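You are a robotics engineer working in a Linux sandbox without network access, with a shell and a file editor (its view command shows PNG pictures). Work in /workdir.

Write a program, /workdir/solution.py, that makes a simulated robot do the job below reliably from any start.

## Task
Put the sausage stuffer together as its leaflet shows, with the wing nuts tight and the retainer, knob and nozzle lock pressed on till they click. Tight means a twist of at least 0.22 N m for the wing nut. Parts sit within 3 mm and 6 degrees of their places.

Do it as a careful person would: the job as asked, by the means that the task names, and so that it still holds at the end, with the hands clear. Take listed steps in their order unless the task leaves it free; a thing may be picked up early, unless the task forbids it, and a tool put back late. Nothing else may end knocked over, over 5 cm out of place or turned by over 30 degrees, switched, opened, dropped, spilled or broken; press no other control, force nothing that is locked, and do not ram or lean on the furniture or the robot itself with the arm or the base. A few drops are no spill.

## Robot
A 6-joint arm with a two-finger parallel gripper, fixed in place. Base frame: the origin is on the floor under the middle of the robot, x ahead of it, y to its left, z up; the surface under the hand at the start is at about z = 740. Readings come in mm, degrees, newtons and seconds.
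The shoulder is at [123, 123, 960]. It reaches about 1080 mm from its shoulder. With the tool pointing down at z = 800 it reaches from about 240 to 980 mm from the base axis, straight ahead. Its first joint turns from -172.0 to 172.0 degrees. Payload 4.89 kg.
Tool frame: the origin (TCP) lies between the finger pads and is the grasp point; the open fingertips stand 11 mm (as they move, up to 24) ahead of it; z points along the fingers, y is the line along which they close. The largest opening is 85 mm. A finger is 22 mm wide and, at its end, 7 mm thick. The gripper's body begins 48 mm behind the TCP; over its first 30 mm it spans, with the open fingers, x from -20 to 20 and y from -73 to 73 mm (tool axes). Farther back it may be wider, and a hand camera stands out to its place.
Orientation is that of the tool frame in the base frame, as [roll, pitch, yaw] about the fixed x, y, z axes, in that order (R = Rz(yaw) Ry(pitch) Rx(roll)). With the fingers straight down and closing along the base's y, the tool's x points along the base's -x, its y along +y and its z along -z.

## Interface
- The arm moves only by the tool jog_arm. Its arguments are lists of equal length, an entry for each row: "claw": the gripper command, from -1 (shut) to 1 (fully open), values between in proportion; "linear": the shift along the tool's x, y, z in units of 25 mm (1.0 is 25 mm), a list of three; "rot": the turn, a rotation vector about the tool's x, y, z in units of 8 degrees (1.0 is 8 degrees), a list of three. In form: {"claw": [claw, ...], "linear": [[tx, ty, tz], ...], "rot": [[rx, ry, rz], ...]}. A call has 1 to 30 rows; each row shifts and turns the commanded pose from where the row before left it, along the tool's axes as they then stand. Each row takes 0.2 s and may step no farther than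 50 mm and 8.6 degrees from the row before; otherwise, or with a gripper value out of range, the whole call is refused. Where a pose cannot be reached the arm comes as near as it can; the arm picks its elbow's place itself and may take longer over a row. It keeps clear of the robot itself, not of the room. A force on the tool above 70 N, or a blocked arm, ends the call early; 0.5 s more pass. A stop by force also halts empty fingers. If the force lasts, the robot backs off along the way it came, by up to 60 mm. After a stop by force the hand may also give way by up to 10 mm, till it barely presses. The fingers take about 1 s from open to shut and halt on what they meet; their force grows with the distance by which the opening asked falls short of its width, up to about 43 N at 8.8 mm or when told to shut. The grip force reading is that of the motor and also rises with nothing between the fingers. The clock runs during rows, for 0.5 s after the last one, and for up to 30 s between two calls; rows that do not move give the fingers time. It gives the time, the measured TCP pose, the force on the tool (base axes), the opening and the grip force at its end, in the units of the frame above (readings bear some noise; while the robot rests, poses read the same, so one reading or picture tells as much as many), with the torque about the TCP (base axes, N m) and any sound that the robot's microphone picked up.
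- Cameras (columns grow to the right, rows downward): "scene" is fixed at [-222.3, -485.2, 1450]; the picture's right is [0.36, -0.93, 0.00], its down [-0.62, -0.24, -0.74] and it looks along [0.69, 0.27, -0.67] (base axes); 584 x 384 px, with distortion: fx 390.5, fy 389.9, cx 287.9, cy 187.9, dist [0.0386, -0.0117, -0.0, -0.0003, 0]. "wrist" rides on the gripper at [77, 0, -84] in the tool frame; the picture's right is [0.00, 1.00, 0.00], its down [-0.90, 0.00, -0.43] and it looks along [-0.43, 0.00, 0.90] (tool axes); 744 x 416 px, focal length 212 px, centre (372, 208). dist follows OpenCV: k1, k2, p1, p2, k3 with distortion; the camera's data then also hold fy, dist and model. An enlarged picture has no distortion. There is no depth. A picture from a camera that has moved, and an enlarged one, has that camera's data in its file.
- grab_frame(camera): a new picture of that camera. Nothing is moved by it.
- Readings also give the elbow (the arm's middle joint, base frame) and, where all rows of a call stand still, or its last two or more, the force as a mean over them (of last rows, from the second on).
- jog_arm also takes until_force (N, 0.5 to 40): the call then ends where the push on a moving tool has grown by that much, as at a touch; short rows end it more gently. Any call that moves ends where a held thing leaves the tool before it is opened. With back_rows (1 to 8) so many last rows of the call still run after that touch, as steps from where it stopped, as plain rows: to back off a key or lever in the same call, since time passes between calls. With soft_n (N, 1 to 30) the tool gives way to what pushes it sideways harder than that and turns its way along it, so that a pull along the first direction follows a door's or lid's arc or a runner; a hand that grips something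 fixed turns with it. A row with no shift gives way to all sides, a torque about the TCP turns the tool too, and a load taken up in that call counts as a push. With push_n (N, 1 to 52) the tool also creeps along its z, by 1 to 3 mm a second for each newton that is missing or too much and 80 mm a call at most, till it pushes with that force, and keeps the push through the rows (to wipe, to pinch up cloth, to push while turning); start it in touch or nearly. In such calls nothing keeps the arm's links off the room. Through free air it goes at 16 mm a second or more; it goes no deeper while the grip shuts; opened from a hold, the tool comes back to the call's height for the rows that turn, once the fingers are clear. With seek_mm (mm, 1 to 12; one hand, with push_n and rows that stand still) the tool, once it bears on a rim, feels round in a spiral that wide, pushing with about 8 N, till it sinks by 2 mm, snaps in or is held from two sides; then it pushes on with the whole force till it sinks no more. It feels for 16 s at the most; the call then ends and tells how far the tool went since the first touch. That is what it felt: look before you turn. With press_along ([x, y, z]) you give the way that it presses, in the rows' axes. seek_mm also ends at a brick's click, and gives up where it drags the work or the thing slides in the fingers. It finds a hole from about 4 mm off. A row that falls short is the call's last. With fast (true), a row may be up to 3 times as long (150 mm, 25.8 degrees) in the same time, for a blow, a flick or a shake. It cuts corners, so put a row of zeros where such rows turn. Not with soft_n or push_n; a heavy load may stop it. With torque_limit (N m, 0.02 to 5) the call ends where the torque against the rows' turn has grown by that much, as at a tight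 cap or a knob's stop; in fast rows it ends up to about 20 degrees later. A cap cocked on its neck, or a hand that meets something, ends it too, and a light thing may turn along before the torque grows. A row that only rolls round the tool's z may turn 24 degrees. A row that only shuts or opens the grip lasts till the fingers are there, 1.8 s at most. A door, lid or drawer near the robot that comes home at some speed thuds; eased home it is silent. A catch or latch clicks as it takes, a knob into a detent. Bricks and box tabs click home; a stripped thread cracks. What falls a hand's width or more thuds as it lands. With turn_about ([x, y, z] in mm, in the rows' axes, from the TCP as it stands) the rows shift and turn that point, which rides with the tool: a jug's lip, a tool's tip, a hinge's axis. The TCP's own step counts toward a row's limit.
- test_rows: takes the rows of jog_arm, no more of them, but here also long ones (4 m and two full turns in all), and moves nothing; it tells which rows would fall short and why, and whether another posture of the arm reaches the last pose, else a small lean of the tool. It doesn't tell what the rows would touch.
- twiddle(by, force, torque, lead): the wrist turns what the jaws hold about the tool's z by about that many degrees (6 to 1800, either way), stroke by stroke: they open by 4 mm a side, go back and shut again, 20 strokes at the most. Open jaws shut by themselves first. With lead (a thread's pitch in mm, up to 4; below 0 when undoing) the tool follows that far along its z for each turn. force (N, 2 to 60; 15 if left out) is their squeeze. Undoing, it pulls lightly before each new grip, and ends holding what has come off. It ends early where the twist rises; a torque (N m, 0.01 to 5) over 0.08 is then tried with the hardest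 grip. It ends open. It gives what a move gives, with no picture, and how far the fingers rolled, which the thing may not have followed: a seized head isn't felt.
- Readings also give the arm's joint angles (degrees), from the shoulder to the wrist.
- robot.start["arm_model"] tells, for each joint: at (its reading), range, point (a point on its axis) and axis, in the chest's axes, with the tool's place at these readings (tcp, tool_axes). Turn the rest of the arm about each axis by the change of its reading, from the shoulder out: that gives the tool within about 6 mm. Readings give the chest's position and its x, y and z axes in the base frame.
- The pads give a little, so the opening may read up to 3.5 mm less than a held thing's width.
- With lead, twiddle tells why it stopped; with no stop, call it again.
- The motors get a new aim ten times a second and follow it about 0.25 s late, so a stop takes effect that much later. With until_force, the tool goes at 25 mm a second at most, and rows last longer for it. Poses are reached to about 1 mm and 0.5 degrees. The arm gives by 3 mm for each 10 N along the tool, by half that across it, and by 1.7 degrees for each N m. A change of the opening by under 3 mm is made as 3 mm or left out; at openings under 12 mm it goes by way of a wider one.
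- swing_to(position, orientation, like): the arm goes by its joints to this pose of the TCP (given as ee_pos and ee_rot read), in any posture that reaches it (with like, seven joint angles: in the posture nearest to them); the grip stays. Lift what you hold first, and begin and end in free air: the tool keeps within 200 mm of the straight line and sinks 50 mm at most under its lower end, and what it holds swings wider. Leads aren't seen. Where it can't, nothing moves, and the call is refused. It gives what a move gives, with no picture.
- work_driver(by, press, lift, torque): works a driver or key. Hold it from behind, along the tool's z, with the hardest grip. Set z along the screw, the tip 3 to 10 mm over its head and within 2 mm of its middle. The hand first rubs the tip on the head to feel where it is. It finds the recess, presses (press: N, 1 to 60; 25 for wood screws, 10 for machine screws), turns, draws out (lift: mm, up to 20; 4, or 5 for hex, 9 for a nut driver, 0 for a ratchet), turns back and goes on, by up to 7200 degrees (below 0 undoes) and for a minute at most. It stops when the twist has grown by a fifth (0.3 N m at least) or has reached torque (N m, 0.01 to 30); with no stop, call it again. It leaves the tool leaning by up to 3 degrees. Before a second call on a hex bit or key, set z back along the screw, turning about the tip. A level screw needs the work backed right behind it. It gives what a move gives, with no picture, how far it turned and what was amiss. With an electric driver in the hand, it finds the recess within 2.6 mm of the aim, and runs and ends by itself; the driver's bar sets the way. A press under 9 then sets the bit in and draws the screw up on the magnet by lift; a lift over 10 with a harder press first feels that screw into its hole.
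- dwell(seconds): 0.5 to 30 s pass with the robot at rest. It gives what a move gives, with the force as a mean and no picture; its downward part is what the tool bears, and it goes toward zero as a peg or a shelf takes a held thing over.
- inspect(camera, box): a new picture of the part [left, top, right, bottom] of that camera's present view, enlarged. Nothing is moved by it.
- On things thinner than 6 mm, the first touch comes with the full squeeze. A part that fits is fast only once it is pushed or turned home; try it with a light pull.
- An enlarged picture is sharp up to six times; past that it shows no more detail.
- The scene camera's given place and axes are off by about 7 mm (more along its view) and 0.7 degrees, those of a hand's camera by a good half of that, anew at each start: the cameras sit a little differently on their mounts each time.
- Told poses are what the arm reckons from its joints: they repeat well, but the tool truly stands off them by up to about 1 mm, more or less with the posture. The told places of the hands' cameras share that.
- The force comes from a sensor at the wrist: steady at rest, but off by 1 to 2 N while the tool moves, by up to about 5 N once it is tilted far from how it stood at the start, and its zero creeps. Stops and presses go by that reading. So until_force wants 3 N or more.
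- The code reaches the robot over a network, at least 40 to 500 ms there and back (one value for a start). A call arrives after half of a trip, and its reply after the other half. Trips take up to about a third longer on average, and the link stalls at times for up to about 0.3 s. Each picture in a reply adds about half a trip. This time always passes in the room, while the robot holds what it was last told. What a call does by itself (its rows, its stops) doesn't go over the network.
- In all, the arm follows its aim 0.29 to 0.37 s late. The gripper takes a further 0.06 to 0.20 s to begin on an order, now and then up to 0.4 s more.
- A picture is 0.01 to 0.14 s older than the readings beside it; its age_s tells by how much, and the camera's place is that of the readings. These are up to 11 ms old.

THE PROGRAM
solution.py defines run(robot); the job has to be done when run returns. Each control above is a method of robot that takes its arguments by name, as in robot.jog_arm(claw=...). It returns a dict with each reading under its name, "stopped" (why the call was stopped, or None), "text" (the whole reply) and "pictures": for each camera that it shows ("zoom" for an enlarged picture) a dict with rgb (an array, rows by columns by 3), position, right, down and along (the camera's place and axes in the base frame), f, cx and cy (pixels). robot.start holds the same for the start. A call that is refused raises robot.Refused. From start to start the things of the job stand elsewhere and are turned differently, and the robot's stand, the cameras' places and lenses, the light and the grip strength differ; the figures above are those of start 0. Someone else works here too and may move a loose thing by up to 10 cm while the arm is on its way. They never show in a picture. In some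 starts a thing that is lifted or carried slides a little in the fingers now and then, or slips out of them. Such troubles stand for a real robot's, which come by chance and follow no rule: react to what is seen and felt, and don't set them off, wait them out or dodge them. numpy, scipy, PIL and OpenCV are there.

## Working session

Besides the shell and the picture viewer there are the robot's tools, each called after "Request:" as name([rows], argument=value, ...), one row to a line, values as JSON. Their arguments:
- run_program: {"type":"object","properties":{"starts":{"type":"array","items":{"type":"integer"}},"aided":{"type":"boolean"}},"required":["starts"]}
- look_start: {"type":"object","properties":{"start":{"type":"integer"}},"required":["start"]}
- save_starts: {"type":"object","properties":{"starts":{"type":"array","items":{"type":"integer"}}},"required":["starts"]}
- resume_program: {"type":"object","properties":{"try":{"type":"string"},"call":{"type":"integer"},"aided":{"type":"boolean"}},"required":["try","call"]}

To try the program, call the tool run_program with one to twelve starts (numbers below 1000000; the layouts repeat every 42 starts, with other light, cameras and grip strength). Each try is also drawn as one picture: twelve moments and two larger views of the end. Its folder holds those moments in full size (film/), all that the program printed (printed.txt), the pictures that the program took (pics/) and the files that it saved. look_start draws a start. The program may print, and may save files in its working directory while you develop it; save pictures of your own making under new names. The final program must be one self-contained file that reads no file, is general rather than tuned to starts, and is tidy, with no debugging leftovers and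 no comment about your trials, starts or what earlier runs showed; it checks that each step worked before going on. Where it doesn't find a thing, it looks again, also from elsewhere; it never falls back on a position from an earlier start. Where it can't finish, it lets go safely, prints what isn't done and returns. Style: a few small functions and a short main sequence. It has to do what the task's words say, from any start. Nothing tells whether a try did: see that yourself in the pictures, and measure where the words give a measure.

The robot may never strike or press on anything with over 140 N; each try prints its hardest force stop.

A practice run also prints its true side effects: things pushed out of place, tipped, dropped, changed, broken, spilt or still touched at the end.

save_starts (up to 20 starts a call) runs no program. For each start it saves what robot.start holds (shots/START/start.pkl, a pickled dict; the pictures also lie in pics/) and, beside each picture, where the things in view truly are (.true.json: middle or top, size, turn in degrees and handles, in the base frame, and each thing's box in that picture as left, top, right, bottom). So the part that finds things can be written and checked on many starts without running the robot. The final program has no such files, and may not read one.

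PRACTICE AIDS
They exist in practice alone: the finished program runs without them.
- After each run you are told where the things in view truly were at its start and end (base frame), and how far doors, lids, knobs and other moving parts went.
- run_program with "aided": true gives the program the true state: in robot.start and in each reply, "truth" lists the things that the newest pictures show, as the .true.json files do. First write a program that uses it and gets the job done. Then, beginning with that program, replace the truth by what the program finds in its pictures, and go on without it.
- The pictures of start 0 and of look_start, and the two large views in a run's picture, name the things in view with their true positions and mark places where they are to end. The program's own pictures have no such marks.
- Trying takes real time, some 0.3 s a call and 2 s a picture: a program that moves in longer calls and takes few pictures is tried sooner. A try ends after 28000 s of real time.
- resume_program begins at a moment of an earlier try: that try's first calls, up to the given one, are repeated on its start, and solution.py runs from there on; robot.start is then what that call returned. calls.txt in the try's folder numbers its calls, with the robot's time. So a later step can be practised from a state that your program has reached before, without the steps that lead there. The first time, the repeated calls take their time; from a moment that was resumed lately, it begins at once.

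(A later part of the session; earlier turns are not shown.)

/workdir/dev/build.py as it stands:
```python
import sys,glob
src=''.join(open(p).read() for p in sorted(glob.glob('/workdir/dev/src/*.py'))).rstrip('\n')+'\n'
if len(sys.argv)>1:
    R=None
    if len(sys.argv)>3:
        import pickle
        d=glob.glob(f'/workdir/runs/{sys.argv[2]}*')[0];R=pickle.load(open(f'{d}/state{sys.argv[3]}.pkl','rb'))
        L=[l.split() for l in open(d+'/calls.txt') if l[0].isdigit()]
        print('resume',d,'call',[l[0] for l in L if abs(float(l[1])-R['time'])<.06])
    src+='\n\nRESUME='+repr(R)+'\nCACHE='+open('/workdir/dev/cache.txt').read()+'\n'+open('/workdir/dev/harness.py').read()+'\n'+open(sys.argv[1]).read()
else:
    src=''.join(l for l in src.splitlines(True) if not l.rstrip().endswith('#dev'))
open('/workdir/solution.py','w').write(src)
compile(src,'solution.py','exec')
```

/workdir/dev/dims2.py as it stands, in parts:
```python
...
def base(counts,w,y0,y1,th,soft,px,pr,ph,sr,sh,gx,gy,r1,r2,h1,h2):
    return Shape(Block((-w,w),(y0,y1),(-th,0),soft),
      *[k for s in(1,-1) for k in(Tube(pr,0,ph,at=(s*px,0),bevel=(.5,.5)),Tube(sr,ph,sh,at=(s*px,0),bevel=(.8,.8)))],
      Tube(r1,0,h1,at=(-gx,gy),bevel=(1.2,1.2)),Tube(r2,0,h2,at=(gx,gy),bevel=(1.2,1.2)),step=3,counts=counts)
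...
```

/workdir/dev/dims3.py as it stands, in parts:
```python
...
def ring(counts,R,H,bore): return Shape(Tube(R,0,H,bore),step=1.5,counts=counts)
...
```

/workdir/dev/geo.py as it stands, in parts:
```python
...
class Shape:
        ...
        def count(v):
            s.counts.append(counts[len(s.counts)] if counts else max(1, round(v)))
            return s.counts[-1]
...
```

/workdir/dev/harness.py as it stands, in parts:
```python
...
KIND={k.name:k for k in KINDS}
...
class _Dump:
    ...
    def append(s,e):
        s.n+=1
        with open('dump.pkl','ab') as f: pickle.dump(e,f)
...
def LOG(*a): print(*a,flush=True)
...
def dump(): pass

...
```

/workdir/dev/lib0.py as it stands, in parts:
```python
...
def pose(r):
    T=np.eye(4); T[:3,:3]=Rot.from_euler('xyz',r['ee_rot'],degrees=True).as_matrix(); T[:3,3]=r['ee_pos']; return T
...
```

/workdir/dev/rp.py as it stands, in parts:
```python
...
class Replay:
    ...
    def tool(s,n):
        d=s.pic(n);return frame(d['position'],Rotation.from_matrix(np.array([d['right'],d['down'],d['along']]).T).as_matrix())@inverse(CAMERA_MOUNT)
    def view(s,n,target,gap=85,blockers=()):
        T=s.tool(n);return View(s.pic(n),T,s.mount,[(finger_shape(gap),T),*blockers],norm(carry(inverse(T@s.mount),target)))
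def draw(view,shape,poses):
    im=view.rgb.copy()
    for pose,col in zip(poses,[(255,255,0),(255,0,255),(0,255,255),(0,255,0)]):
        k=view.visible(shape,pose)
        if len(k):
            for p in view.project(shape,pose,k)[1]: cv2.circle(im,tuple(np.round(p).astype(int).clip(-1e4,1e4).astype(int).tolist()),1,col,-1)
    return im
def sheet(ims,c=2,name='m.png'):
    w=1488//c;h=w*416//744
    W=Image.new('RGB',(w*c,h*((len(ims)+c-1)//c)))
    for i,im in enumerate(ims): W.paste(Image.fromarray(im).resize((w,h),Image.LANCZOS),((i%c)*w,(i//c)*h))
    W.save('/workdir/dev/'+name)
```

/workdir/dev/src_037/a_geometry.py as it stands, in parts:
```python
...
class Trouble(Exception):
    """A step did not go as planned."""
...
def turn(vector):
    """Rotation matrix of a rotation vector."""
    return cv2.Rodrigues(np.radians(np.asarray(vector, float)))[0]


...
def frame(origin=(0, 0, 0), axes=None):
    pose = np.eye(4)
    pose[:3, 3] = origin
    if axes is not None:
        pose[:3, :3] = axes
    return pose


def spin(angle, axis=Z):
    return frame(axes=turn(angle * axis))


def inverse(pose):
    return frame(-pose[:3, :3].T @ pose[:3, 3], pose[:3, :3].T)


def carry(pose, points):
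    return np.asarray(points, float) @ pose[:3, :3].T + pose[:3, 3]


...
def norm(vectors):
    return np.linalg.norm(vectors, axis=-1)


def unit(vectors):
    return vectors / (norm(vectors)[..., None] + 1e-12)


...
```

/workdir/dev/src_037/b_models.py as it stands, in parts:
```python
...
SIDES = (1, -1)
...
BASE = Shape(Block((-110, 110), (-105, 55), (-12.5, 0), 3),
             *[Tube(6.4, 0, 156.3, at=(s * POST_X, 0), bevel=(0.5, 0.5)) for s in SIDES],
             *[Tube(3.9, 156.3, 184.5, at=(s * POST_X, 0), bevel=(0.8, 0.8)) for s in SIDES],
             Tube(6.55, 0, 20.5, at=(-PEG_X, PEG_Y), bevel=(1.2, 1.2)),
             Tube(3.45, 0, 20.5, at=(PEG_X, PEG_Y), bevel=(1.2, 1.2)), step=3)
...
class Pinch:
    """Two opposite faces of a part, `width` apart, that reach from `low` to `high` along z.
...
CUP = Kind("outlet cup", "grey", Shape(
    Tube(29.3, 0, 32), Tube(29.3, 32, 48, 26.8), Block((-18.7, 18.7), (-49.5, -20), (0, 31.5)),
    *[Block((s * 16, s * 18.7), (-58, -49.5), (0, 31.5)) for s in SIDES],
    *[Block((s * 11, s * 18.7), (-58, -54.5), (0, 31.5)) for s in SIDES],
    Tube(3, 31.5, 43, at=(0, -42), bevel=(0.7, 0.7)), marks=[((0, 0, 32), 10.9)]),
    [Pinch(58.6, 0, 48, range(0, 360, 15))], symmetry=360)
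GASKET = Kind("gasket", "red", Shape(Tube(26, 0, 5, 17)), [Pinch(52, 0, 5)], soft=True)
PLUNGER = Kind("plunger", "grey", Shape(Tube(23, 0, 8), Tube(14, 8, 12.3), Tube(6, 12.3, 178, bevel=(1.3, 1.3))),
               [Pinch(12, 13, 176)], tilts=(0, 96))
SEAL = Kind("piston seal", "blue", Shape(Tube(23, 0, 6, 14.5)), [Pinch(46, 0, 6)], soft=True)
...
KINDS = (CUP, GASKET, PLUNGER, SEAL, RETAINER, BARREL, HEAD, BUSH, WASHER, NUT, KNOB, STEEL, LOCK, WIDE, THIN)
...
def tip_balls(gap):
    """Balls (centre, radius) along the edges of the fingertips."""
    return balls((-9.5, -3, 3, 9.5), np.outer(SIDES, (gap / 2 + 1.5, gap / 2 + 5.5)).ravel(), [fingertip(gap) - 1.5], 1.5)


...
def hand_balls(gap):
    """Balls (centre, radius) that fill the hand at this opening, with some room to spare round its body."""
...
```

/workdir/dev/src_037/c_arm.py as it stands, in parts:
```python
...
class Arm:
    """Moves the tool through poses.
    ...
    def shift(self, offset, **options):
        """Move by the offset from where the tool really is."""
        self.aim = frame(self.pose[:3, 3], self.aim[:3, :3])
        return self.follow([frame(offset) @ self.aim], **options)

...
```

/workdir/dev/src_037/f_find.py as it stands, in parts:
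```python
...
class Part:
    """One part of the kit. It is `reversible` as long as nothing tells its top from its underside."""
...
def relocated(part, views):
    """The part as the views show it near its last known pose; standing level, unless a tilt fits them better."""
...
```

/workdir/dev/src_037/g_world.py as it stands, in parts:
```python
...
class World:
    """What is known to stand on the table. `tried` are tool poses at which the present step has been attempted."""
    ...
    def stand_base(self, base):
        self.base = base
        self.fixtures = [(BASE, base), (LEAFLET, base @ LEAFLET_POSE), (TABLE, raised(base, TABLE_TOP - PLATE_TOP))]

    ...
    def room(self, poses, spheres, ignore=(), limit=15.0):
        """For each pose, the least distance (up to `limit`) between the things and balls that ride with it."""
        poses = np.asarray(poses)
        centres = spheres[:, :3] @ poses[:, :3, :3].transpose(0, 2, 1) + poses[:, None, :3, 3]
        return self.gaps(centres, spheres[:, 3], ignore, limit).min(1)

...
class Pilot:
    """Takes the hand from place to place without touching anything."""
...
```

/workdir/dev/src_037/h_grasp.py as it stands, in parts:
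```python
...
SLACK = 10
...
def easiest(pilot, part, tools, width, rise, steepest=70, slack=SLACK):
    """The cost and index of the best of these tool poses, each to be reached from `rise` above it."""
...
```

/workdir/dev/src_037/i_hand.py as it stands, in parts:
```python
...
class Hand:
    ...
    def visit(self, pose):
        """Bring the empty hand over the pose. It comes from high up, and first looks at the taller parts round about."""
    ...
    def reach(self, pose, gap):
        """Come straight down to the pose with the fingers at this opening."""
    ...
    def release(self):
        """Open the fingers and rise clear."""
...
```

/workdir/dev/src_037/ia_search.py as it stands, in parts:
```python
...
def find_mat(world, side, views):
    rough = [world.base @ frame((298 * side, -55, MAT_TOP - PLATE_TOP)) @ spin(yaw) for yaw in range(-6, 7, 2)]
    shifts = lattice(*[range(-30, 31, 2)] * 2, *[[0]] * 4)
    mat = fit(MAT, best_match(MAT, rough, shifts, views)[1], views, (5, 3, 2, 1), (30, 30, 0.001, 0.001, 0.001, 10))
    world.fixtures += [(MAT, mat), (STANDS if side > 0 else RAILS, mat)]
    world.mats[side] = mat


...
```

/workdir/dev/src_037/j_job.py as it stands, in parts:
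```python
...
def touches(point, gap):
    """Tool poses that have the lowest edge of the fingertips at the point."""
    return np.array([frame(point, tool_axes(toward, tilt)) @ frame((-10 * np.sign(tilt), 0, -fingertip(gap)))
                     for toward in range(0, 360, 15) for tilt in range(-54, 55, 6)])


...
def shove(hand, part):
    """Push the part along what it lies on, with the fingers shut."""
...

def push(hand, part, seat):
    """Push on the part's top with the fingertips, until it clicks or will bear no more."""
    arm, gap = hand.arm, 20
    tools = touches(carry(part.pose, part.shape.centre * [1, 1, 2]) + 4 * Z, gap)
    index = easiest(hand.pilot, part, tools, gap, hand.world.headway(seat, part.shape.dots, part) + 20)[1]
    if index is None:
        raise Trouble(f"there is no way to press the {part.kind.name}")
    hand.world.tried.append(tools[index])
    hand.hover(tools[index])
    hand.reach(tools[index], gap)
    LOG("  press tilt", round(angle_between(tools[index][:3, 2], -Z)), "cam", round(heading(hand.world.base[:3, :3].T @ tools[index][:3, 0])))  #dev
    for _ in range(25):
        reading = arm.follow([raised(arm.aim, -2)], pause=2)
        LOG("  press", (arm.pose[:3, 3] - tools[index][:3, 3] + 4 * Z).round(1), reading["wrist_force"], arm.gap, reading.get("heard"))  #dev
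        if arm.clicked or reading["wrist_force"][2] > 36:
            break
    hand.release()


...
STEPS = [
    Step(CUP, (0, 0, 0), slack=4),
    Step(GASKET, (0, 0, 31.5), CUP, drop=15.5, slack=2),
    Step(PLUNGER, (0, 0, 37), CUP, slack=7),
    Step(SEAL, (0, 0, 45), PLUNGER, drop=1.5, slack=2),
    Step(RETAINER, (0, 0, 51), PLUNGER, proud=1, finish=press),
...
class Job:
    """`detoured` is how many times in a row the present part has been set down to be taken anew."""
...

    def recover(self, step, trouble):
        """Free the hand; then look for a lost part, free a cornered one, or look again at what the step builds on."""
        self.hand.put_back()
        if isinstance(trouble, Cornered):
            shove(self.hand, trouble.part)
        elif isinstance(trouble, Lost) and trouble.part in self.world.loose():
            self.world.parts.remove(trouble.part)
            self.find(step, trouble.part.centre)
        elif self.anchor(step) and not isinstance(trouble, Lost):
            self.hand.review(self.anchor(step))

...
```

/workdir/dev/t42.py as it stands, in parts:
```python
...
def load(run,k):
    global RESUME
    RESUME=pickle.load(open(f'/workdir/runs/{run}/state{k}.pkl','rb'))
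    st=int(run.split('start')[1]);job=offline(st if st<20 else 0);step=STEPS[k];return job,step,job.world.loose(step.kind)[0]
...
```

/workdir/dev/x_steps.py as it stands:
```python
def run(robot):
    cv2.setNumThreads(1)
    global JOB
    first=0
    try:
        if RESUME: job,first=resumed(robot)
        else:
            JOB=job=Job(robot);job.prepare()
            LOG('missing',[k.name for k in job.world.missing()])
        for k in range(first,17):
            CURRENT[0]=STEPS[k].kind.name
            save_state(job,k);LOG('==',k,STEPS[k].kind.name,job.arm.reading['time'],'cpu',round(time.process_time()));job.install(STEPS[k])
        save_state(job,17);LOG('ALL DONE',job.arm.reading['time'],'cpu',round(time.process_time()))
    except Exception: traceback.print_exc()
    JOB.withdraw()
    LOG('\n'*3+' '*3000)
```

```bash
cd /workdir/dev; cat src/ia_search.py; cat src/f_find.py
```

```text
# ---------------------------------------------------------------- getting to know the table

SURVEYS = [(325, -65), (-325, -65), (0, -45)], [(side * x, y) for side in SIDES for x, y in ((200, -120), (380, 70), (540, -90))]


def spot_base(hand):
    """Rough pose of the base, from either camera and from several places."""
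    arm = hand.arm
    arm.follow([raised(arm.pose, max(0, 1100 - arm.pose[2, 3]))], pause=3)
    for toward in (-20, 20, -60, 60):
        for camera in ("wrist", "scene"):
            base = red_plate(View(arm.robot.grab_frame(camera=camera)["pictures"][camera]))
            if base is not None:
                return base
        hand.pilot.travel(frame(turn(toward * Z) @ (480, 0, 1130), tool_axes(toward)))
    raise Trouble("the stuffer's base is nowhere to be seen")


def measure_base(hand, base):
    """Look at the base from all round, which also shows how the camera sits on the hand."""
    eye, world, views = hand.eye, hand.world, []
    for yaw, pitch, distance, tilt in ((0, 12, 350, -3), (80, 45, 400, 30), (80, 5, 340, 0), (0, 60, 330, 35),
                                       (0, 10, 280, -20), (-80, 5, 340, 0), (-80, 45, 400, 30)):
        world.stand_base(base)
        middle = carry(base, (0, -25, 70))
        if hand.pilot.travel(hand.pilot.within_reach(viewpoint(middle, heading(base[:3, 1]) + yaw, pitch, distance, tilt))):
            views.append(eye.shoot(middle, 135))
            seen = red_plate(views[0]) if len(views) == 1 else None
            if seen is not None:
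                base = fit(BASE, seen, views, (10, 6, 3, 2), (20, 20, 2, 0.02, 0.02, 10))
    world.stand_base(eye.calibrate(base, views))
    LOG("base", world.base[:3, 3], np.round([agreement(BASE, world.base, [view]) for view in views], 2))  #dev
    return len(views) > 3 and agreement(BASE, world.base, views) > 0.65


def lookout(pilot, target, offset):
    """A tool pose that aims the camera at the target from `offset` away, or from nearer the robot if that is out of reach."""
    back, inward = pilot.world.base[:3, 1], unit((pilot.chain.root - target) * [1, 1, 0])
    for eye in target + offset + np.outer(range(0, 400, 20), inward):
        axes = tool_axes(heading(back), heading([offset[2], (target - eye) @ back]) - 10)
        pose = frame(eye - axes @ CAMERA_MOUNT[:3, 3], axes)
        if pilot.posture(pose) is not None:
            break
    return pose


def overlook(hand, x, y):
    """Pictures of the table round a place in the base's frame, from four sides."""
    base, views = hand.world.base, []
    stuffer = [(BASE, base)] + [(part.shape, part.pose) for part in hand.world.fitted]
    hand.pilot.climb(hand.arm.aim)
    hand.arm.open_to(85)
    for aside, back in ((-130, -150), (-130, 90), (130, 90), (130, -150)):
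        pose = lookout(hand.pilot, carry(base, (x, y, 0)), base[:3, :3] @ (aside * np.copysign(1, x), back, 350))
        if hand.pilot.travel(hand.pilot.above(pose)):
            targets = [*carry(base, lattice((x - 95, x + 95), (y - 115, y, y + 115), [10]))]
            targets += [carry(base, 170 * Z)] * (x == 0)
            views += [hand.eye.shoot(target, 90, stuffer) for target in targets]
    return views


def find_mat(world, side, views):
    rough = [world.base @ frame((298 * side, -55, MAT_TOP - PLATE_TOP)) @ spin(yaw) for yaw in range(-6, 7, 2)]
    shifts = lattice(*[range(-30, 31, 2)] * 2, *[[0]] * 4)
    mat = fit(MAT, best_match(MAT, rough, shifts, views)[1], views, (5, 3, 2, 1), (30, 30, 0.001, 0.001, 0.001, 10))
    world.fixtures += [(MAT, mat), (STANDS if side > 0 else RAILS, mat)]
    world.mats[side] = mat


def verify(hand, part):
    """Add a doubtful part to the world if a close look bears it out."""
    hand.world.parts.append(part)
    try:
        hand.review(part, 0.62)
    except Trouble:
        hand.world.parts.remove(part)


def survey(hand, x, y, efforts=(0, 1, 2)):
    """Bring what is known of the loose parts round a place in the base's frame up to date."""
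    world, views = hand.world, overlook(hand, x, y)
    if abs(x) > 300 and np.sign(x) not in world.mats:
        find_mat(world, np.sign(x), views)
    for part in world.loose():
        near = best_views(views, part.shape, part.pose)
        if len(near) > 2 and refined(part.kind, part.pose, near, 0).score < 0.45:
            world.parts.remove(part)
    area = carry(world.base, lattice(np.arange(x - 230, x + 231, 4), np.arange(max(y - 200, -248), y + 171, 4), [-3]))
    for part in identify(world, area, views, efforts):
        if world.admits(part):
            LOG('  doubt', part.kind.name, round(part.score, 2), carry(inverse(world.base), part.centre).round(), round(angle_between(part.pose[:3, 2], Z)))  #dev
            verify(hand, part)


def search(hand, near):
    """Survey the table, beginning near a point, until no part is missing."""
    near = carry(inverse(hand.world.base), near)[:2]
    for x, y in [place for places in SURVEYS for place in sorted(places, key=lambda place: norm(place - near))]:
        if hand.world.missing():
            LOG('  survey', x, y, [kind.name for kind in hand.world.missing()], hand.arm.reading["time"])  #dev
            survey(hand, x, y)


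# ---------------------------------------------------------------- finding parts

class Part:
    """One part of the kit. It is `reversible` as long as nothing tells its top from its underside."""

    def __init__(self, kind, pose, score=1.0):
        self.kind, self.shape, self.pose, self.score = kind, kind.shape, pose, score
        self.reversible = kind in REVERSIBLE

    @property
    def centre(self):
        return carry(self.pose, self.shape.centre)

    def swap_ends(self):
        """Call its underside its top."""
        self.pose = nudged(self.pose, np.r_[0 * Z, 180 * Y], self.shape.centre)

    def overlaps(self, shape, pose):
        return (shape.distance(carry(inverse(pose) @ self.pose, self.shape.core)) < 0.5).mean() > 0.1


def resting_axes(kind, effort):
    """The ways in which the kind may rest: upright, commonly (effort 1), or at all (effort 2)."""
    step = min(24, np.degrees(5 / kind.shape.reach))
    for tilt in ([0], kind.tilts, range(0, 91 if kind in REVERSIBLE else 181, 30 if kind.symmetry else 15))[effort]:
        upright = tilt % 180 == 0
        for roll in range(0, kind.symmetry, 30) if effort == 2 and kind.symmetry and not upright else [0]:
            for yaw in np.arange(0, (kind.symmetry or 1) if upright else 360, step):
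                yield turn(yaw * Z) @ turn(tilt * X) @ turn(roll * Z)


def best_views(views, shape, pose):
    """From each place of the camera, the view that holds the most of the shape, and holds it nearest to its middle."""
    chosen, core = {}, carry(pose, shape.core[:20])
    shares = {view: view.frames(view.locate(core), 10).mean() for view in views}
    for view in sorted(views, key=lambda view: (-shares[view], np.abs(view.locate(core) / view.size - 0.5).max())):
        if shares[view] > 0.3:
            chosen.setdefault(view.station, view)
    return list(chosen.values())


def likeness(kind, pose, views):
    """How well the pictures bear out a part of this kind at this pose, in outline and colour (0 to 1)."""
    painted = [0.0]
    for view in views:
        core = carry(pose, kind.shape.core)
        painted += list(view.values(view.paints[kind.paint], core)[view.frames(view.locate(core))])
    return agreement(kind.shape, pose, views) * min(1, 0.3 + np.mean(painted))


def spots(views, area, paint):
    """Places in the area, well apart, where most of the camera's places show sharp edges by that paint."""
    seen, busy = {}, {}
    for view in views:
        mask = view.busy & view.unexplained & cv2.dilate(view.paints[paint], np.ones((7, 7), "u1"))
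        seen[view.station] = seen.get(view.station, 0) | view.values(view.unexplained, area)
        busy[view.station] = busy.get(view.station, 0) | view.values(mask, area)
    live, found = area[sum(busy.values()) > np.maximum(0.6 * sum(seen.values()), 1)], []
    near = cdist(live, live, "chebyshev") < 19
    while near.sum(1).max(initial=0) > 5:
        most = near.sum(1).argmax()
        found.append(live[most])
        near &= np.outer(~near[most], ~near[most])
    return found


def proposals(kind, places, views, effort):
    """Rough poses of the kind, the best first and at most one resting near each place."""
    shape, found = kind.shape, []
    changes = lattice(*[np.linspace(-24, 24, 21)] * 2, (-12, -7, -2, 3), [0], [0], [0])
    poses = [frame(axes=axes) @ frame(-point) for axes in resting_axes(kind, effort)
             for point in (shape.spine if effort else [shape.centre])]
    poses = [raised(pose, -carry(pose, shape.skin)[:, 2].min()) for pose in poses]
    for place in places:
        near = best_views(views, shape, frame(place) @ poses[0])
        if len(near) > 1:
            found.append(best_match(shape, [frame(place) @ pose for pose in poses], changes, near, kind.paint))
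    return [pose for score, pose in sorted(found, key=lambda entry: -entry[0]) if score > 0.2]


def refined(kind, pose, views, tries=3):
    """The part that fits the views best near a rough pose."""
    shape, tilt, parts = kind.shape, min(12, 300 / kind.shape.reach), []
    for attempt in range(tries + 1):
        start = shake(shape, pose, views, kind.paint, (2, 2, 3, tilt, tilt, tilt)) if attempt else pose
        fitted = fit(shape, start, views, (2, 1.2, 0.6), (3, 3, 3, 5, 5, 5))
        parts.append(Part(kind, fitted, likeness(kind, fitted, views)))
        if parts[-1].score > 0.8:
            break
    if kind in HALF_TURNS:
        axis, pivot = HALF_TURNS[kind]
        turned = nudged(max(parts, key=lambda part: part.score).pose, np.r_[0 * Z, 180 * axis], pivot)
        parts.append(Part(kind, turned, likeness(kind, turned, views)))
    return max(parts, key=lambda part: part.score)


def relocated(part, views):
    """The part as the views show it near its last known pose; standing level, unless a tilt fits them better."""
    free, top, levels = refined(part.kind, part.pose, views), 2 * part.shape.centre[2] * Z, []
    tilt = angle_between(free.pose[:3, 2], Z)
    if tilt > 11:
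        return free
    for pose, pivot in ((free.pose, 0 * Z), (free.pose, top), (part.pose, top)):
        start = frame(carry(pose, pivot) - pivot, turn(heading(pose[:3, 0]) * Z))
        pose = fit(part.shape, start, views, (2, 1.2, 0.6), (3, 3, 3, 0.001, 0.001, 5))
        levels.append(Part(part.kind, pose, likeness(part.kind, pose, views)))
    level = max(levels, key=lambda level: level.score)
    return level if level.score > free.score - (0.15 if tilt < 2.5 else 0.03) else free


def identify(world, area, views, efforts):
    """Add to the world those of its missing parts that the views show clearly. Returns doubtful ones, the best first."""
    doubtful = []
    for view in views:
        for shape, pose in world.things() + view.blockers[:1]:
            if shape not in (STANDS, RAILS):
                view.discount(shape, pose, filled=shape not in (MAT, TABLE, BASE))
        view.blockers += [(part.shape, part.pose) for part in world.loose()]
    for effort in efforts:
        kinds = [kind for kind in world.missing() if effort != 1 or kind.tilts != (0,)]
        places = {paint: spots(views, area, paint) + world.ledges() * (effort == 2) for paint in {kind.paint for kind in kinds}}
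        found = [refined(kind, pose, best_views(views, kind.shape, pose))
                 for kind in kinds for pose in proposals(kind, places[kind.paint], views, effort)[:2 * kind.count + effort]]
        for part in sorted(found, key=lambda part: -part.score):
            if part.score > 0.72 and world.admits(part):
                world.parts.append(part)
                LOG('  found', effort, part.kind.name, round(part.score, 2), carry(inverse(world.base), part.centre).round(), round(angle_between(part.pose[:3, 2], Z)))  #dev
                for view in views:
                    view.discount(part.shape, part.pose)
                    view.blockers.append((part.shape, part.pose))
        doubtful += [part for part in found if part.score > 0.48]
    return sorted(doubtful, key=lambda part: -part.score)
```

```bash
cd /workdir/dev; ls ../shots | tr '\n' ' '; cat > t53.py <<'E'
from rp import *
import time,pickle
R=Replay('038_start139',(630,-347))
st=pickle.load(open('/workdir/shots/13/start.pkl','rb'))
arm=Arm(types.SimpleNamespace(start=st));ch=arm.chain
print(ch.root, R.tool(R.nums[0])[:3,3])
w=World();w.stand_base(R.base);base=R.base
views=[R.view(n,R.tool(n)[:3,3]-300*Z) for n in R.nums[7:31]];find_mat(w,-1,views)
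views=[R.view(n,R.tool(n)[:3,3]-300*Z) for n in R.nums[31:55]];find_mat(w,1,views)
for k,p,y in ((CUP,(0,0,0),0),(GASKET,(0,0,31.5),0),(PLUNGER,(0,0,37),0)): w.parts.append(Part(k,base@frame(p)@spin(y)))
w.fitted=list(w.parts)
bl=[(p.shape,p.pose) for p in w.parts]+[(BASE,base)]
vs=[R.view(n,carry(base,(0,0,50)),blockers=bl) for n in (785,789,792)]
for p in (w.parts[0],w.parts[2]):
    v2=[R.view(n,carry(base,(0,0,50))) for n in (785,789,792)]
    s=relocated(p,v2);print(p.kind.name,s.score,carry(inverse(base),s.pose[:3,3]))
seal=relocated(Part(SEAL,base@frame((4,-1,47.5))),vs);seal=relocated(seal,vs)
print(seal.score,carry(inverse(base),seal.centre),base[:3,:3].T@seal.pose[:3,2]*100)
w.parts.append(seal)
sheet([draw(v,SEAL.shape,[seal.pose]) for v in vs])
r=lambda P:np.round(P,6).tolist()
pickle.dump(dict(step=3,time=986.3,claw=1.,base=r(w.base),mount=r(R.mount),mats=[r(w.mats[1]),r(w.mats[-1])],load=None,parts=[(p.kind.name,r(p.pose)) for p in w.parts],fitted=[0,1,2]),open('/workdir/runs/038_start139/state3.pkl','wb'))
pl=Pilot(arm,w);arm.aim=R.tool(792);arm.gap=85
job=Job.__new__(Job);job.arm,job.world,job.pilot,job.detoured=arm,w,pl,0
for pinches in ([Pinch(46,0,6)],[Pinch(46,0,6),Pinch(46,3,6)],[Pinch(46,0,6),Pinch(46,3.5,6)],[Pinch(46,0,6),Pinch(46,4,6)]):
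    SEAL.pinches=pinches;t=time.time()
    try:
        plan,direct=job.plan(seal,STEPS[3]);P=inverse(base)@plan.pick
        print(direct,plan.cost,P[:3,3],P[:3,2]*100,P[:3,1]*100,'room',w.room([plan.pick],tip_balls(46),[seal]),time.time()-t)
    except Trouble as e: print(e,time.time()-t)
E
python3 t53.py
```

```text
0 1 10 11 12 13 14 15 16 17 18 19 2 3 30 32 33 35 38 4 5 6 7 8 9 base [ 630.1 -344.9  754.5] 0.9042530004888537
[ 60.1   0.  960. ] [ 605.9 -326.8 1079.7]
outlet cup 0.5027865921571643 [ 0.6 -0.3 -0.2]
plunger 0.3891779682131659 [ 0.8  1.  37.1]
0.9203644518211076 [ 4.3 -0.1 50.5] [11.9 -8.  99. ]
the piston seal lies where it cannot be gripped 8.841791152954102
the piston seal lies where it cannot be gripped 20.28983998298645
the piston seal lies where it cannot be gripped 23.071272611618042
False 22.211833252027724 [ 5.4  6.3 73.9] [  3.9 -59.4 -80.4] [ 97.4  20.1 -10.1] room [0.2] 19.4980525970459
```

```bash
cd /workdir/dev; cat > f14.py <<'E'
p='src/j_job.py';s=open(p).read()
def rep(a,b):
    global s
    assert s.count(a)==1,a
    s=s.replace(a,b)
rep('''def push(hand, part, seat):''','''def nudge_plan(pilot, ring, stroke, gap):
    """The tool pose from which the pad of one finger, set as low as it can go, pushes the ring by the stroke."""
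    way, skin = unit(stroke), carry(ring.pose, ring.shape.skin)
    tools = touches(skin[(skin @ (Z - way)).argmax()] - 2 * way, gap)
    tools = np.vstack([tools[side * tools[:, :3, 1] @ way > 0.85] @ frame(side * gap / 2 * Y) for side in SIDES])
    for depth in np.arange(3.5, 0.9, -0.25):
        starts = frame(-depth * Z) @ tools
        starts = starts[pilot.world.room(frame(stroke + 2 * way) @ starts, hand_balls(gap), [ring]) > 0.5]
        index = easiest(pilot, ring, starts, gap, 50, slack=0)[1]
        if index is not None:
            LOG("  nudge depth", depth, carry(inverse(pilot.world.base), starts[index][:3, 3]), (pilot.world.base[:3, :3].T @ starts[index][:3, :3] * 100).T[1:].ravel())  #dev
            return starts[index]
    raise Trouble(f"there is no way to get at the {ring.kind.name}")


def nudge(hand, ring, stroke):
    """Push a ring that hangs askew over its place by this short stroke, so that it drops in."""
    gap = ring.kind.pinches[0].width + SLACK
    tool = nudge_plan(hand.pilot, ring, stroke, gap)
    hand.world.tried.append(tool)
    hand.visit(tool)
    hand.reach(tool, gap)
    LOG("  nudging", hand.arm.pose[:3, 3] - tool[:3, 3], hand.arm.reading["wrist_force"], hand.arm.gap)  #dev
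    hand.arm.shift(stroke + 2.5 * unit(stroke), stride=1, pause=2, until_force=6)
    LOG("  nudged", stroke, hand.arm.pose[:3, 3] - tool[:3, 3], hand.arm.reading["wrist_force"], hand.arm.reading["stopped"])  #dev
    ring.pose = frame(stroke) @ ring.pose
    hand.arm.shift(-3 * unit(stroke))
    hand.release()


def push(hand, part, seat):''')
rep('''        if isinstance(trouble, Cornered):
            shove(self.hand, trouble.part)
''','''        if isinstance(trouble, Cornered):
            self.free(trouble.part, self.seat(step))
''')
rep('''    def recover(self, step, trouble):''','''    def free(self, part, seat):
        """Push a part that cannot be gripped: a ring that is almost in goes towards its seat, all else into the open."""
        offset = (seat[:3, 3] - part.centre) * [1, 1, 0]
        if part.kind.soft and norm(offset) < 12:
            nudge(self.hand, part, offset)
        else:
            shove(self.hand, part)

    def recover(self, step, trouble):''')
open(p,'w').write(s)
E
python3 f14.py; python3 build.py; cat > t54.py <<'E'
from rp import *
import time,pickle
C=pickle.load(open('/workdir/runs/038_start139/state3.pkl','rb'));KIND={k.name:k for k in KINDS}
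st=pickle.load(open('/workdir/shots/13/start.pkl','rb'))
arm=Arm(types.SimpleNamespace(start=st));w=World();base=np.array(C['base']);w.stand_base(base)
w.parts=[Part(KIND[n],np.array(P)) for n,P in C['parts']];w.fitted=w.parts[:3];seal=w.parts[3]
pl=Pilot(arm,w);arm.gap=85
job=Job.__new__(Job);job.arm,job.world,job.pilot,job.detoured=arm,w,pl,0
w.mats={1:np.array(C['mats'][0]),-1:np.array(C['mats'][1])}
print(SEAL.shape.skin[:,2].max(),norm(SEAL.shape.skin[:,:2]).max(),len(SEAL.shape.skin))
seat=job.seat(STEPS[3])
def test(tag):
    off=(seat[:3,3]-seal.centre)*[1,1,0];t=time.time()
    try:
        T=nudge_plan(pl,seal,off,56);P=inverse(base)@T
        tips=carry(P,tip_balls(56)[:,:3]);print(tag,'off',base[:3,:3].T@off,'low',tips[:,2].min()-1.5,'y',P[:3,1]*100,'z',P[:3,2]*100,round(time.time()-t,1))
    except Trouble as e:
        print(tag,e,round(time.time()-t,1))
        try: print('   grip',job.plan(seal,STEPS[3])[0].cost)
        except Trouble as e: print('   ',e)
test('seen')
for a in range(0,360,30):
    d=turn(a*Z)@X
    seal.pose=base@frame(4.3*d+50.5*Z,turn(8*np.cross(Z,d)))@frame(-3*Z);test(a)
E
python3 t54.py
```

```text
6.0 23.000000000000004 644
seen off [-4.3  0.1 -0. ] low 48.55245376446421 y [-100.     0.1   -0.1] z [  0.1  74.3 -66.9] 0.1
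0 off [-4.3 -0.  -0. ] low 48.61059577726794 y [-100.     0.1   -0.1] z [  0.1  74.3 -66.9] 0.2
30 there is no way to get at the piston seal 0.2
    the piston seal lies where it cannot be gripped
60 there is no way to get at the piston seal 0.2
   grip 14.156828218922747
90 there is no way to get at the piston seal 0.2
   grip 11.3951418898824
120 there is no way to get at the piston seal 0.2
   grip 13.55152354199664
150 there is no way to get at the piston seal 0.2
    the piston seal lies where it cannot be gripped
180 off [ 4.3 -0.   0. ] low 48.64209137944206 y [-100.     0.1   -0.1] z [  0.1  74.3 -66.9] 0.2
210 off [3.7 2.1 0. ] low 48.52423702087409 y [-100.     0.1   -0.1] z [  0.1  58.8 -80.9] 0.2
240 there is no way to get at the piston seal 0.3
   grip 10.945083448023125
270 there is no way to get at the piston seal 0.3
   grip 11.048500748715156
300 there is no way to get at the piston seal 0.3
   grip 10.950795839348562
330 off [-3.7  2.1 -0. ] low 48.49241650703137 y [-100.     0.1   -0.1] z [  0.1  58.8 -80.9] 0.2
```

```bash
cd /workdir/dev; cat > f15.py <<'E'
p='src/j_job.py';s=open(p).read()
a=s.index('def nudge_plan(');b=s.index('def push(hand')
s=s[:a]+'''def nudge_plan(pilot, ring, offset, gap):
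    """The tool pose from which one pad, set as low as it can go, takes up most of the ring's offset, and the stroke to make."""
    skin = carry(ring.pose, ring.shape.skin)
    for veer, depth in itertools.product((0, 30, -30), np.arange(3.5, 1.4, -0.25)):
        way = turn(veer * Z) @ unit(offset)
        stroke = (offset @ way + 2.5) * way
        tools = touches(skin[(skin @ (Z - way)).argmax()] - 2 * way - depth * Z, gap)
        tools = np.vstack([tools[side * tools[:, :3, 1] @ way > 0.85] @ frame(side * gap / 2 * Y) for side in SIDES])
        tools = tools[pilot.world.room(frame(stroke) @ tools, hand_balls(gap), [ring]) > 0.5]
        index = easiest(pilot, ring, tools, gap, 50, slack=0)[1]
        if index is not None:
            LOG("  nudge", veer, depth, carry(inverse(pilot.world.base), tools[index][:3, 3]), (pilot.world.base[:3, :3].T @ tools[index][:3, :3] * 100).T[1:].ravel())  #dev
            return tools[index], stroke
    raise Trouble(f"there is no way to get at the {ring.kind.name}")


def nudge(hand, ring, offset):
    """Push a ring that hangs askew over its place towards the middle, so that it drops in."""
    gap = ring.kind.pinches[0].width + SLACK
    tool, stroke = nudge_plan(hand.pilot, ring, offset, gap)
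    hand.world.tried.append(tool)
    hand.visit(tool)
    hand.reach(tool, gap)
    LOG("  nudging", hand.arm.pose[:3, 3] - tool[:3, 3], hand.arm.reading["wrist_force"], hand.arm.gap)  #dev
    hand.arm.shift(stroke, stride=1, pause=2, until_force=6)
    LOG("  nudged", stroke, hand.arm.pose[:3, 3] - tool[:3, 3], hand.arm.reading["wrist_force"], hand.arm.reading["stopped"])  #dev
    ring.pose = frame(stroke - 3 * unit(stroke)) @ ring.pose
    hand.arm.shift(-3 * unit(stroke))
    hand.release()


'''+s[b:]
open(p,'w').write(s)
E
python3 f15.py; python3 build.py; sed -i 's/T=nudge_plan(pl,seal,off,56)/T,sk=nudge_plan(pl,seal,off,56)/; s/range(0,360,30)/range(0,360,15)/; s/,.low.,/,base[:3,:3].T@sk,"low",/' t54.py; python3 t54.py
```

```text
6.0 23.000000000000004 644
seen off [-4.3  0.1 -0. ] [-6.8  0.1 -0. ] low 48.55245376446421 y [-100.     0.1   -0.1] z [  0.1  74.3 -66.9] 0.2
0 off [-4.3 -0.  -0. ] [-6.8 -0.  -0. ] low 48.61059577726794 y [-100.     0.1   -0.1] z [  0.1  74.3 -66.9] 0.3
15 off [-4.2 -1.1 -0. ] [-6.6 -1.8 -0. ] low 48.52156237353606 y [-100.     0.1   -0.1] z [  0.1  80.9 -58.8] 0.3
30 off [-3.7 -2.2 -0. ] [-6.2  0.  -0. ] low 48.532004403862985 y [-100.     0.1   -0.1] z [  0.1  66.9 -74.3] 0.7
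45 off [-3. -3. -0.] [-6.  -1.6 -0. ] low 48.618922490182825 y [-100.     0.1   -0.1] z [  0.1  80.9 -58.8] 0.8
60 there is no way to get at the piston seal 0.8
   grip 14.156828218922747
75 there is no way to get at the piston seal 0.8
   grip 10.98274821358644
90 there is no way to get at the piston seal 0.8
   grip 11.3951418898824
105 there is no way to get at the piston seal 0.8
   grip 11.303036425931527
120 there is no way to get at the piston seal 0.8
   grip 13.55152354199664
135 off [ 3. -3.  0.] [ 6.  -1.6  0. ] low 48.65050311830143 y [-100.     0.1   -0.1] z [  0.1  80.9 -58.8] 0.5
150 off [ 3.7 -2.2  0. ] [ 6.2 -0.   0. ] low 48.563501254076996 y [-100.     0.1   -0.1] z [  0.1  66.9 -74.3] 0.4
165 off [ 4.1 -1.1  0. ] [ 6.6 -1.8  0. ] low 48.55314210636547 y [-100.     0.1   -0.1] z [  0.1  80.9 -58.8] 0.3
180 off [ 4.3 -0.   0. ] [ 6.8 -0.   0. ] low 48.64209137944206 y [-100.     0.1   -0.1] z [  0.1  74.3 -66.9] 0.3
195 off [4.1 1.1 0. ] [6.6 1.8 0. ] low 48.52423015331916 y [-100.     0.1   -0.1] z [  0.1  58.8 -80.9] 0.2
210 off [3.7 2.1 0. ] [5.9 3.4 0. ] low 48.52423702087409 y [-100.     0.1   -0.1] z [  0.1  58.8 -80.9] 0.2
225 off [3. 3. 0.] [4.8 4.8 0. ] low 48.64202108523525 y [-96.6 -25.8  -0.1] z [-19.1  71.8 -66.9] 0.3
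240 off [2.1 3.7 0. ] [5.4 3.1 0. ] low 48.621598267478326 y [-100.     0.1   -0.1] z [  0.1  58.8 -80.9] 0.7
255 off [1.1 4.2 0. ] [4.4 4.4 0. ] low 48.73938250721064 y [-96.6 -25.8  -0.1] z [-19.1  71.8 -66.9] 0.7
270 there is no way to get at the piston seal 0.7
   grip 11.048500748715156
285 off [-1.1  4.2  0. ] [-4.4  4.4 -0. ] low 48.62300848393265 y [-96.6  26.   -0.1] z [ 21.1  78.1 -58.7] 0.4
300 off [-2.2  3.7 -0. ] [-5.4  3.1 -0. ] low 48.58977724885104 y [-100.     0.1   -0.1] z [  0.1  58.8 -80.9] 0.4
315 off [-3.  3. -0.] [-4.8  4.8 -0. ] low 48.52564790753142 y [-96.6  26.   -0.1] z [ 21.1  78.1 -58.7] 0.3
330 off [-3.7  2.1 -0. ] [-5.9  3.4 -0. ] low 48.49241650703137 y [-100.     0.1   -0.1] z [  0.1  58.8 -80.9] 0.2
345 off [-4.2  1.1 -0. ] [-6.6  1.8 -0. ] low 48.49265240797782 y [-100.     0.1   -0.1] z [  0.1  58.8 -80.9] 0.2
```

```bash
cd /workdir/dev; sed 's/range(first,17)/range(first,6)/' x_steps.py > x_steps6.py; python3 build.py x_steps6.py 038_start139 3
```

```text
resume /workdir/runs/038_start139 call ['744']
```

Request:
resume_program(try="038_start139", call=744, aided=false)

```text
start 139: the program ran to its end; ended at 2714 s after 1176 calls; force stops 0; side effects: none; picture: runs/039_start139/film.png
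truly, at the start (base frame, mm): outlet cup middle [745.0, -142.0, 774.0], turned -131.0 degrees; gasket middle [766.0, 52.0, 760.0], turned -131.0 degrees; plunger middle [829.0, -215.0, 839.0], turned -131.0 degrees; piston seal middle [711.0, -12.0, 761.0], turned -131.0 degrees; barrel middle [908.0, -116.0, 810.0], turned -102.0 degrees; cross head middle [845.0, -36.0, 756.0], turned 52.0 degrees; guide bush middle [429.0, -627.0, 760.0], turned 94.0 degrees; washer middle [363.0, -363.0, 759.0], turned -135.0 degrees; washer middle [314.0, -413.0, 759.0], turned -135.0 degrees; steel nozzle middle [273.0, -552.0, 761.0], turned -67.0 degrees; wide nozzle middle [174.0, -564.0, 752.0], turned -44.0 degrees; thin nozzle middle [289.0, -676.0, 750.0], turned 109.0 degrees; retainer disc middle [657.0, -74.0, 755.0], turned -131.0 degrees; wing nut middle [405.0, -379.0, 758.0], turned 55.0 degrees; wing nut middle [387.0, -664.0, 758.0], turned 98.0 degrees; palm knob middle [544.0, -506.0, 768.0], turned -103.0 degrees
truly, at the end (base frame, mm): outlet cup middle [619.0, -336.0, 779.0], turned -134.0 degrees; plunger middle [630.0, -342.0, 881.0], turned -127.0 degrees; piston seal middle [630.0, -342.0, 803.0], turned -43.0 degrees; barrel middle [973.0, -434.0, 769.0], turned -95.0 degrees; cross head middle [845.0, -36.0, 756.0], turned 52.0 degrees; guide bush middle [429.0, -627.0, 760.0], turned 94.0 degrees; steel nozzle middle [273.0, -552.0, 761.0], turned -67.0 degrees; wide nozzle middle [174.0, -564.0, 752.0], turned -44.0 degrees; thin nozzle middle [289.0, -676.0, 750.0], turned 109.0 degrees; retainer disc middle [630.0, -342.0, 812.0], turned -72.0 degrees; wing nut middle [387.0, -664.0, 758.0], turned 98.0 degrees; palm knob middle [544.0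, -506.0, 768.0], turned -103.0 degrees; nozzle lock middle [414.0, -551.0, 758.0], turned 32.0 degrees
```

```bash
cd /workdir/dev; cp -r src src_039; rm -r src; cp -r src_037 src; python3 build.py; python3 names.py; md5sum ../solution.py; ls ../runs/038_start139; grep -v "^  lower\|^     slid" ../runs/039_start139/printed.txt | cut -c1-190 | head -120
```

```text
no such attribute: set()
bb01163b76d32df90893ee317fc0bc46  ../solution.py
calls.txt
film
film.png
pics
printed.txt
solution.py
state3.pkl
== 3 piston seal 986.3 cpu 1
  #0 locate piston seal 0.86 moved [-0.7 -0.7 -0.2] tilt 7.9 at [ 5.   0.2 47.3] unseen
  #1 locate piston seal 0.86 moved [-0.2 -0.5  0.9] tilt 9.6 at [ 5.2  0.3 48.2] unseen
Trying again: the piston seal lies where it cannot be gripped.
  nudge 0 2.0 [ 2.77 -7.64 68.45] [-100.      0.12   -0.06    0.13   80.92  -58.76]
  nudging [ 0.19 -0.52  0.1 ] [0.8, 0.4, -1.4] 56.0
  nudged [5.69 5.93 0.  ] [5.29 5.58 0.3 ] [0.5, -0.2, -1.1] None
  #2 locate piston seal 0.93 moved [ 1.1 -0.3 -3.9] tilt 0.0 at [-0.1  1.  44.3] unseen
  result True [-0.1   1.01 -0.75] 0.0
== 4 retainer disc 1070.4 cpu 19
  #3 locate retainer disc 0.37 moved [-7.7  2.8 -6.6] tilt 25.7 at [ 4.9 -5.6 45.9] unseen
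  survey 0 -45 ['retainer disc', 'barrel', 'cross head', 'guide bush', 'washer', 'wing nut', 'palm knob', 'steel nozzle', 'nozzle lock', 'wide nozzle', 'thin nozzle'] 1082.1
  found 0 palm knob 0.9 [174.  53.  13.] 0
  found 0 washer 0.85 [ 202. -176.    3.] 1
  found 0 retainer disc 0.83 [-210. -173.    1.] 1
  doubt wing nut 0.7 [ 183. -135.    3.] 87
  #4 locate wing nut 0.83 moved [-0.7  0.5  0.1] tilt 91.5 at [ 184.9 -145.5    3. ] unseen
  doubt barrel 0.53 [52. 10. 18.] 93
  #5 confirm palm knob 0.87 moved [-0.2 -0.2 -0.2] tilt 0.3 at [174.5  52.6  -5.5] unseen
  #6 confirm barrel 0.07 moved [ 0.3  0.4 -0.4] tilt 93.3 at [-8.1  8.4 20.6] unseen
  doubt cross head 0.53 [ 31. -81.  -7.] 2
  #7 locate cross head 0.94 moved [-0.6 -1.8 -0.7] tilt 0.0 at [ 33.1 -80.3 -13.5] unseen
  doubt barrel 0.53 [52.  9. 19.] 93
  #8 locate barrel 0.50 moved [ 2.8 -5.4  5.3] tilt 90.2 at [-5.8 14.6 24.2] unseen
  survey -325 -65 ['barrel', 'guide bush', 'washer', 'wing nut', 'steel nozzle', 'nozzle lock', 'wide nozzle', 'thin nozzle'] 1178.3
  found 0 barrel 0.79 [-358.   35.   55.] 0
  survey 325 -65 ['guide bush', 'washer', 'wing nut', 'steel nozzle', 'nozzle lock', 'wide nozzle', 'thin nozzle'] 1198.3
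  found 0 nozzle lock 0.9 [298.  -8.   3.] 0
  found 0 guide bush 0.88 [341.  57.   6.] 0
  found 0 washer 0.87 [ 271. -176.    4.] 6
  found 1 wide nozzle 0.88 [ 478. -168.   -4.] 94
  found 1 thin nozzle 0.73 [475.  -7.  -5.] 98
  found 2 steel nozzle 0.8 [ 398. -107.    6.] 97
  doubt wing nut 0.72 [397.  53.   3.] 88
  #9 locate wing nut 0.87 moved [-1.1 -0.1  0.3] tilt 89.3 at [405.8  46.7   3.2] unseen
  doubt cross head 0.53 [ 85. -27.  -4.] 5
  #10 confirm palm knob 0.88 moved [-0.2 -0.2  0.1] tilt 0.2 at [174.6  52.5  -5.3] unseen
  #11 locate cross head 0.93 moved [ 1.4 -2.1 -3.4] tilt 0.0 at [ 85.4 -24.5 -13.8] unseen
  #12 locate retainer disc 0.87 moved [ 0.3 -0.1 -0.4] tilt 0.0 at [-210.7 -172.5   -5.4] unseen
  plan True 6.4 w 44 tilt 42 origin in tool [12.38  0.   22.89]
  #13 confirm retainer disc 0.80 moved [0.  0.3 0.4] tilt 0.5 at [-210.9 -172.7   -5. ] unseen
  at pick -3.6 [-0.44  0.04 -0.16] [0.6, -0.9, -0.8] 44.0 25.3
  #14 watch [0.89 0.83] [ 0.3  0.2 -0.7  0.  -0.2 -0. ] gap 44.0 25.1 unseen
  #15 watch [0.92 0.87] [-0.3  0.   0.4  0.   0.1 -0. ] gap 44.0 25.5 unseen
  #16 watch [0.93 0.88] [-0.3  0.   0.7 -0.  -0.   0. ] gap 44.0 24.8 unseen
  #17 locate retainer disc 0.86 moved [0.6 0.3 0.4] tilt 0.0 at [-0.6  0.2 52.4] unseen
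  press tilt 54 cam 105
  press [0.6 0.4 2.1] [1.5, 0.5, -2.0] 20.0 None
  press [0.4 0.4 0.6] [1.7, 0.1, 0.4] 20.0 None
  press [0.3 0.4 0.4] [1.6, 0.2, 3.6] 20.0 None
  press [0.1 0.5 0.3] [1.8, 0.5, 7.9] 20.0 None
  press [0.  0.4 0.1] [1.8, 0.6, 12.3] 20.0 None
  press [-0.1  0.7 -0.8] [1.9, 1.2, 15.4] 20.0 snap
  result True [0. 0. 0.] 0.0
== 5 barrel 1447.2 cpu 669
  #18 confirm barrel 0.78 moved [-0.1 -1.  -1. ] tilt 0.1 at [-357.7   35.4   -6.3] unseen
  #19 locate barrel 0.77 moved [-0.2 -1.2 -0.5] tilt 0.0 at [-357.3   35.5   -5.7] unseen
  plan True 2.4 w 52 tilt 24 origin in tool [-38.35  -0.   103.66]
  #20 confirm barrel 0.77 moved [-0.3 -0.   0.1] tilt 0.1 at [-357.2   35.3   -5.2] unseen
  at pick -5.5 [-0.71  0.29  0.27] [0.6, 0.6, -1.4] 52.0 25.1
  #21 watch [0.81 0.77] [-0.1  0.2 -0.2  0.2  0.   0.1] gap 52.0 25.3 unseen
  #22 watch [0.8  0.75] [-0.1  0.1 -0.  -0.1 -0.1 -0. ] gap 52.0 25.4 unseen
  #23 watch [0.9  0.85] [-0.   0.  -0.2 -0.  -0.2 -0. ] gap 52.0 25.7 unseen
  #24 watch [0.85 0.64] [-0.8  0.  -0.4  0.  -1.3  0. ] gap 52.0 25.4 unseen
  #25 watch [0.93 0.88] [ 0.  -0.1  0.   0.1  0.   0. ] gap 52.0 25.2 unseen
  #26 watch [0.8  0.74] [-0.8  0.4 -0.5 -0.5 -1.4 -0.2] gap 52.0 25.2 unseen
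  #27 watch [0.95 0.9 ] [ 0.1  0.1  0.4 -0.2  0.3 -0.1] gap 52.0 25.6 unseen
  #28 watch [0.78 0.73] [-1.2 -0.  -0.3 -0.  -2.  -0. ] gap 52.0 25.2 unseen
  #29 watch [0.93 0.88] [ 0.1  0.2  0.  -0.3  0.1 -0.2] gap 52.0 25.3 unseen
Trying again: the barrel does not go in.
  #30 confirm palm knob 0.88 moved [-0.3 -0.2  0.2] tilt 0.2 at [174.7  52.5  -5.2] unseen
  #31 locate outlet cup 0.75 moved [-0.9 -1.  -1.1] tilt 0.0 at [ 1.2  0.1 -1.1] unseen
  #32 confirm barrel 0.72 moved [-0.6 -0.3 -1.3] tilt 0.1 at [-356.5   35.7   -6.6] unseen
  #33 locate barrel 0.84 moved [-1.3  0.1 -0. ] tilt 0.0 at [-356.3   35.    -5.3] unseen
  plan True 2.3 w 52 tilt 24 origin in tool [ 38.35   0.   101.66]
  #34 confirm barrel 0.83 moved [ 0.3 -0.1 -0.3] tilt 0.2 at [-356.5   35.2   -5.7] unseen
  at pick -5.5 [-0.49 -0.35  0.25] [1.1, 0.4, -0.9] 51.2 25.4
  #35 watch [0.9  0.85] [-0.3  0.7  0.4 -0.1  0.2  0. ] gap 51.2 25.2 unseen
  #36 watch [0.89 0.84] [-0.  0.  0. -0.  0.  0.] gap 51.2 25.1 unseen
Trying again: the barrel slipped out of the fingers.
  survey -325 -65 ['barrel'] 1793.5
  survey 0 -45 ['barrel'] 1813.3
  survey 325 -65 ['barrel'] 1866.2
  survey -380 70 ['barrel'] 1917.3
  survey -200 -120 ['barrel'] 1951.5
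  found 0 cross head 0.99 [-371.  -66.    1.] 1
  survey -540 -90 ['barrel'] 2003.5
  survey 200 -120 ['barrel'] 2052.2
  survey 380 70 ['barrel'] 2105.6
  survey 540 -90 ['barrel'] 2156.2
  #37 confirm palm knob 0.88 moved [-0.3  0.  -0.1] tilt 0.2 at [174.5  52.3  -5.5] unseen
  #38 confirm barrel 0.15 moved [-0.1 -0.4 -0. ] tilt 0.4 at [ 1.9  0.1 37. ] unseen
  survey 0 -45 ['barrel'] 2245.5
  survey 325 -65 ['barrel'] 2266.9
  survey -325 -65 ['barrel'] 2317.6
  survey 200 -120 ['barrel'] 2362.1
  survey -200 -120 ['barrel'] 2414.7
  survey 380 70 ['barrel'] 2466.3
  survey -380 70 ['barrel'] 2518.7
  survey 540 -90 ['barrel'] 2570.9
  survey -540 -90 ['barrel'] 2626.4
Traceback (most recent call last):
  File "solution.py", line 1917, in run
    save_state(job,k);LOG('==',k,STEPS[k].kind.name,job.arm.reading['time'],'cpu',round(time.process_time()));job.install(STEPS[k])
                                                                                                              ~~~~~~~~~~~^^^^^^^^^^
  File "solution.py", line 1821, in install
    if self.attempt(step):
       ~~~~~~~~~~~~^^^^^^
  File "solution.py", line 1778, in attempt
    raise Stuck(f"the {step.kind.name} is nowhere to be seen")
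<run_path>.Stuck: the barrel is nowhere to be seen



                                                                                                                                                                                              
```

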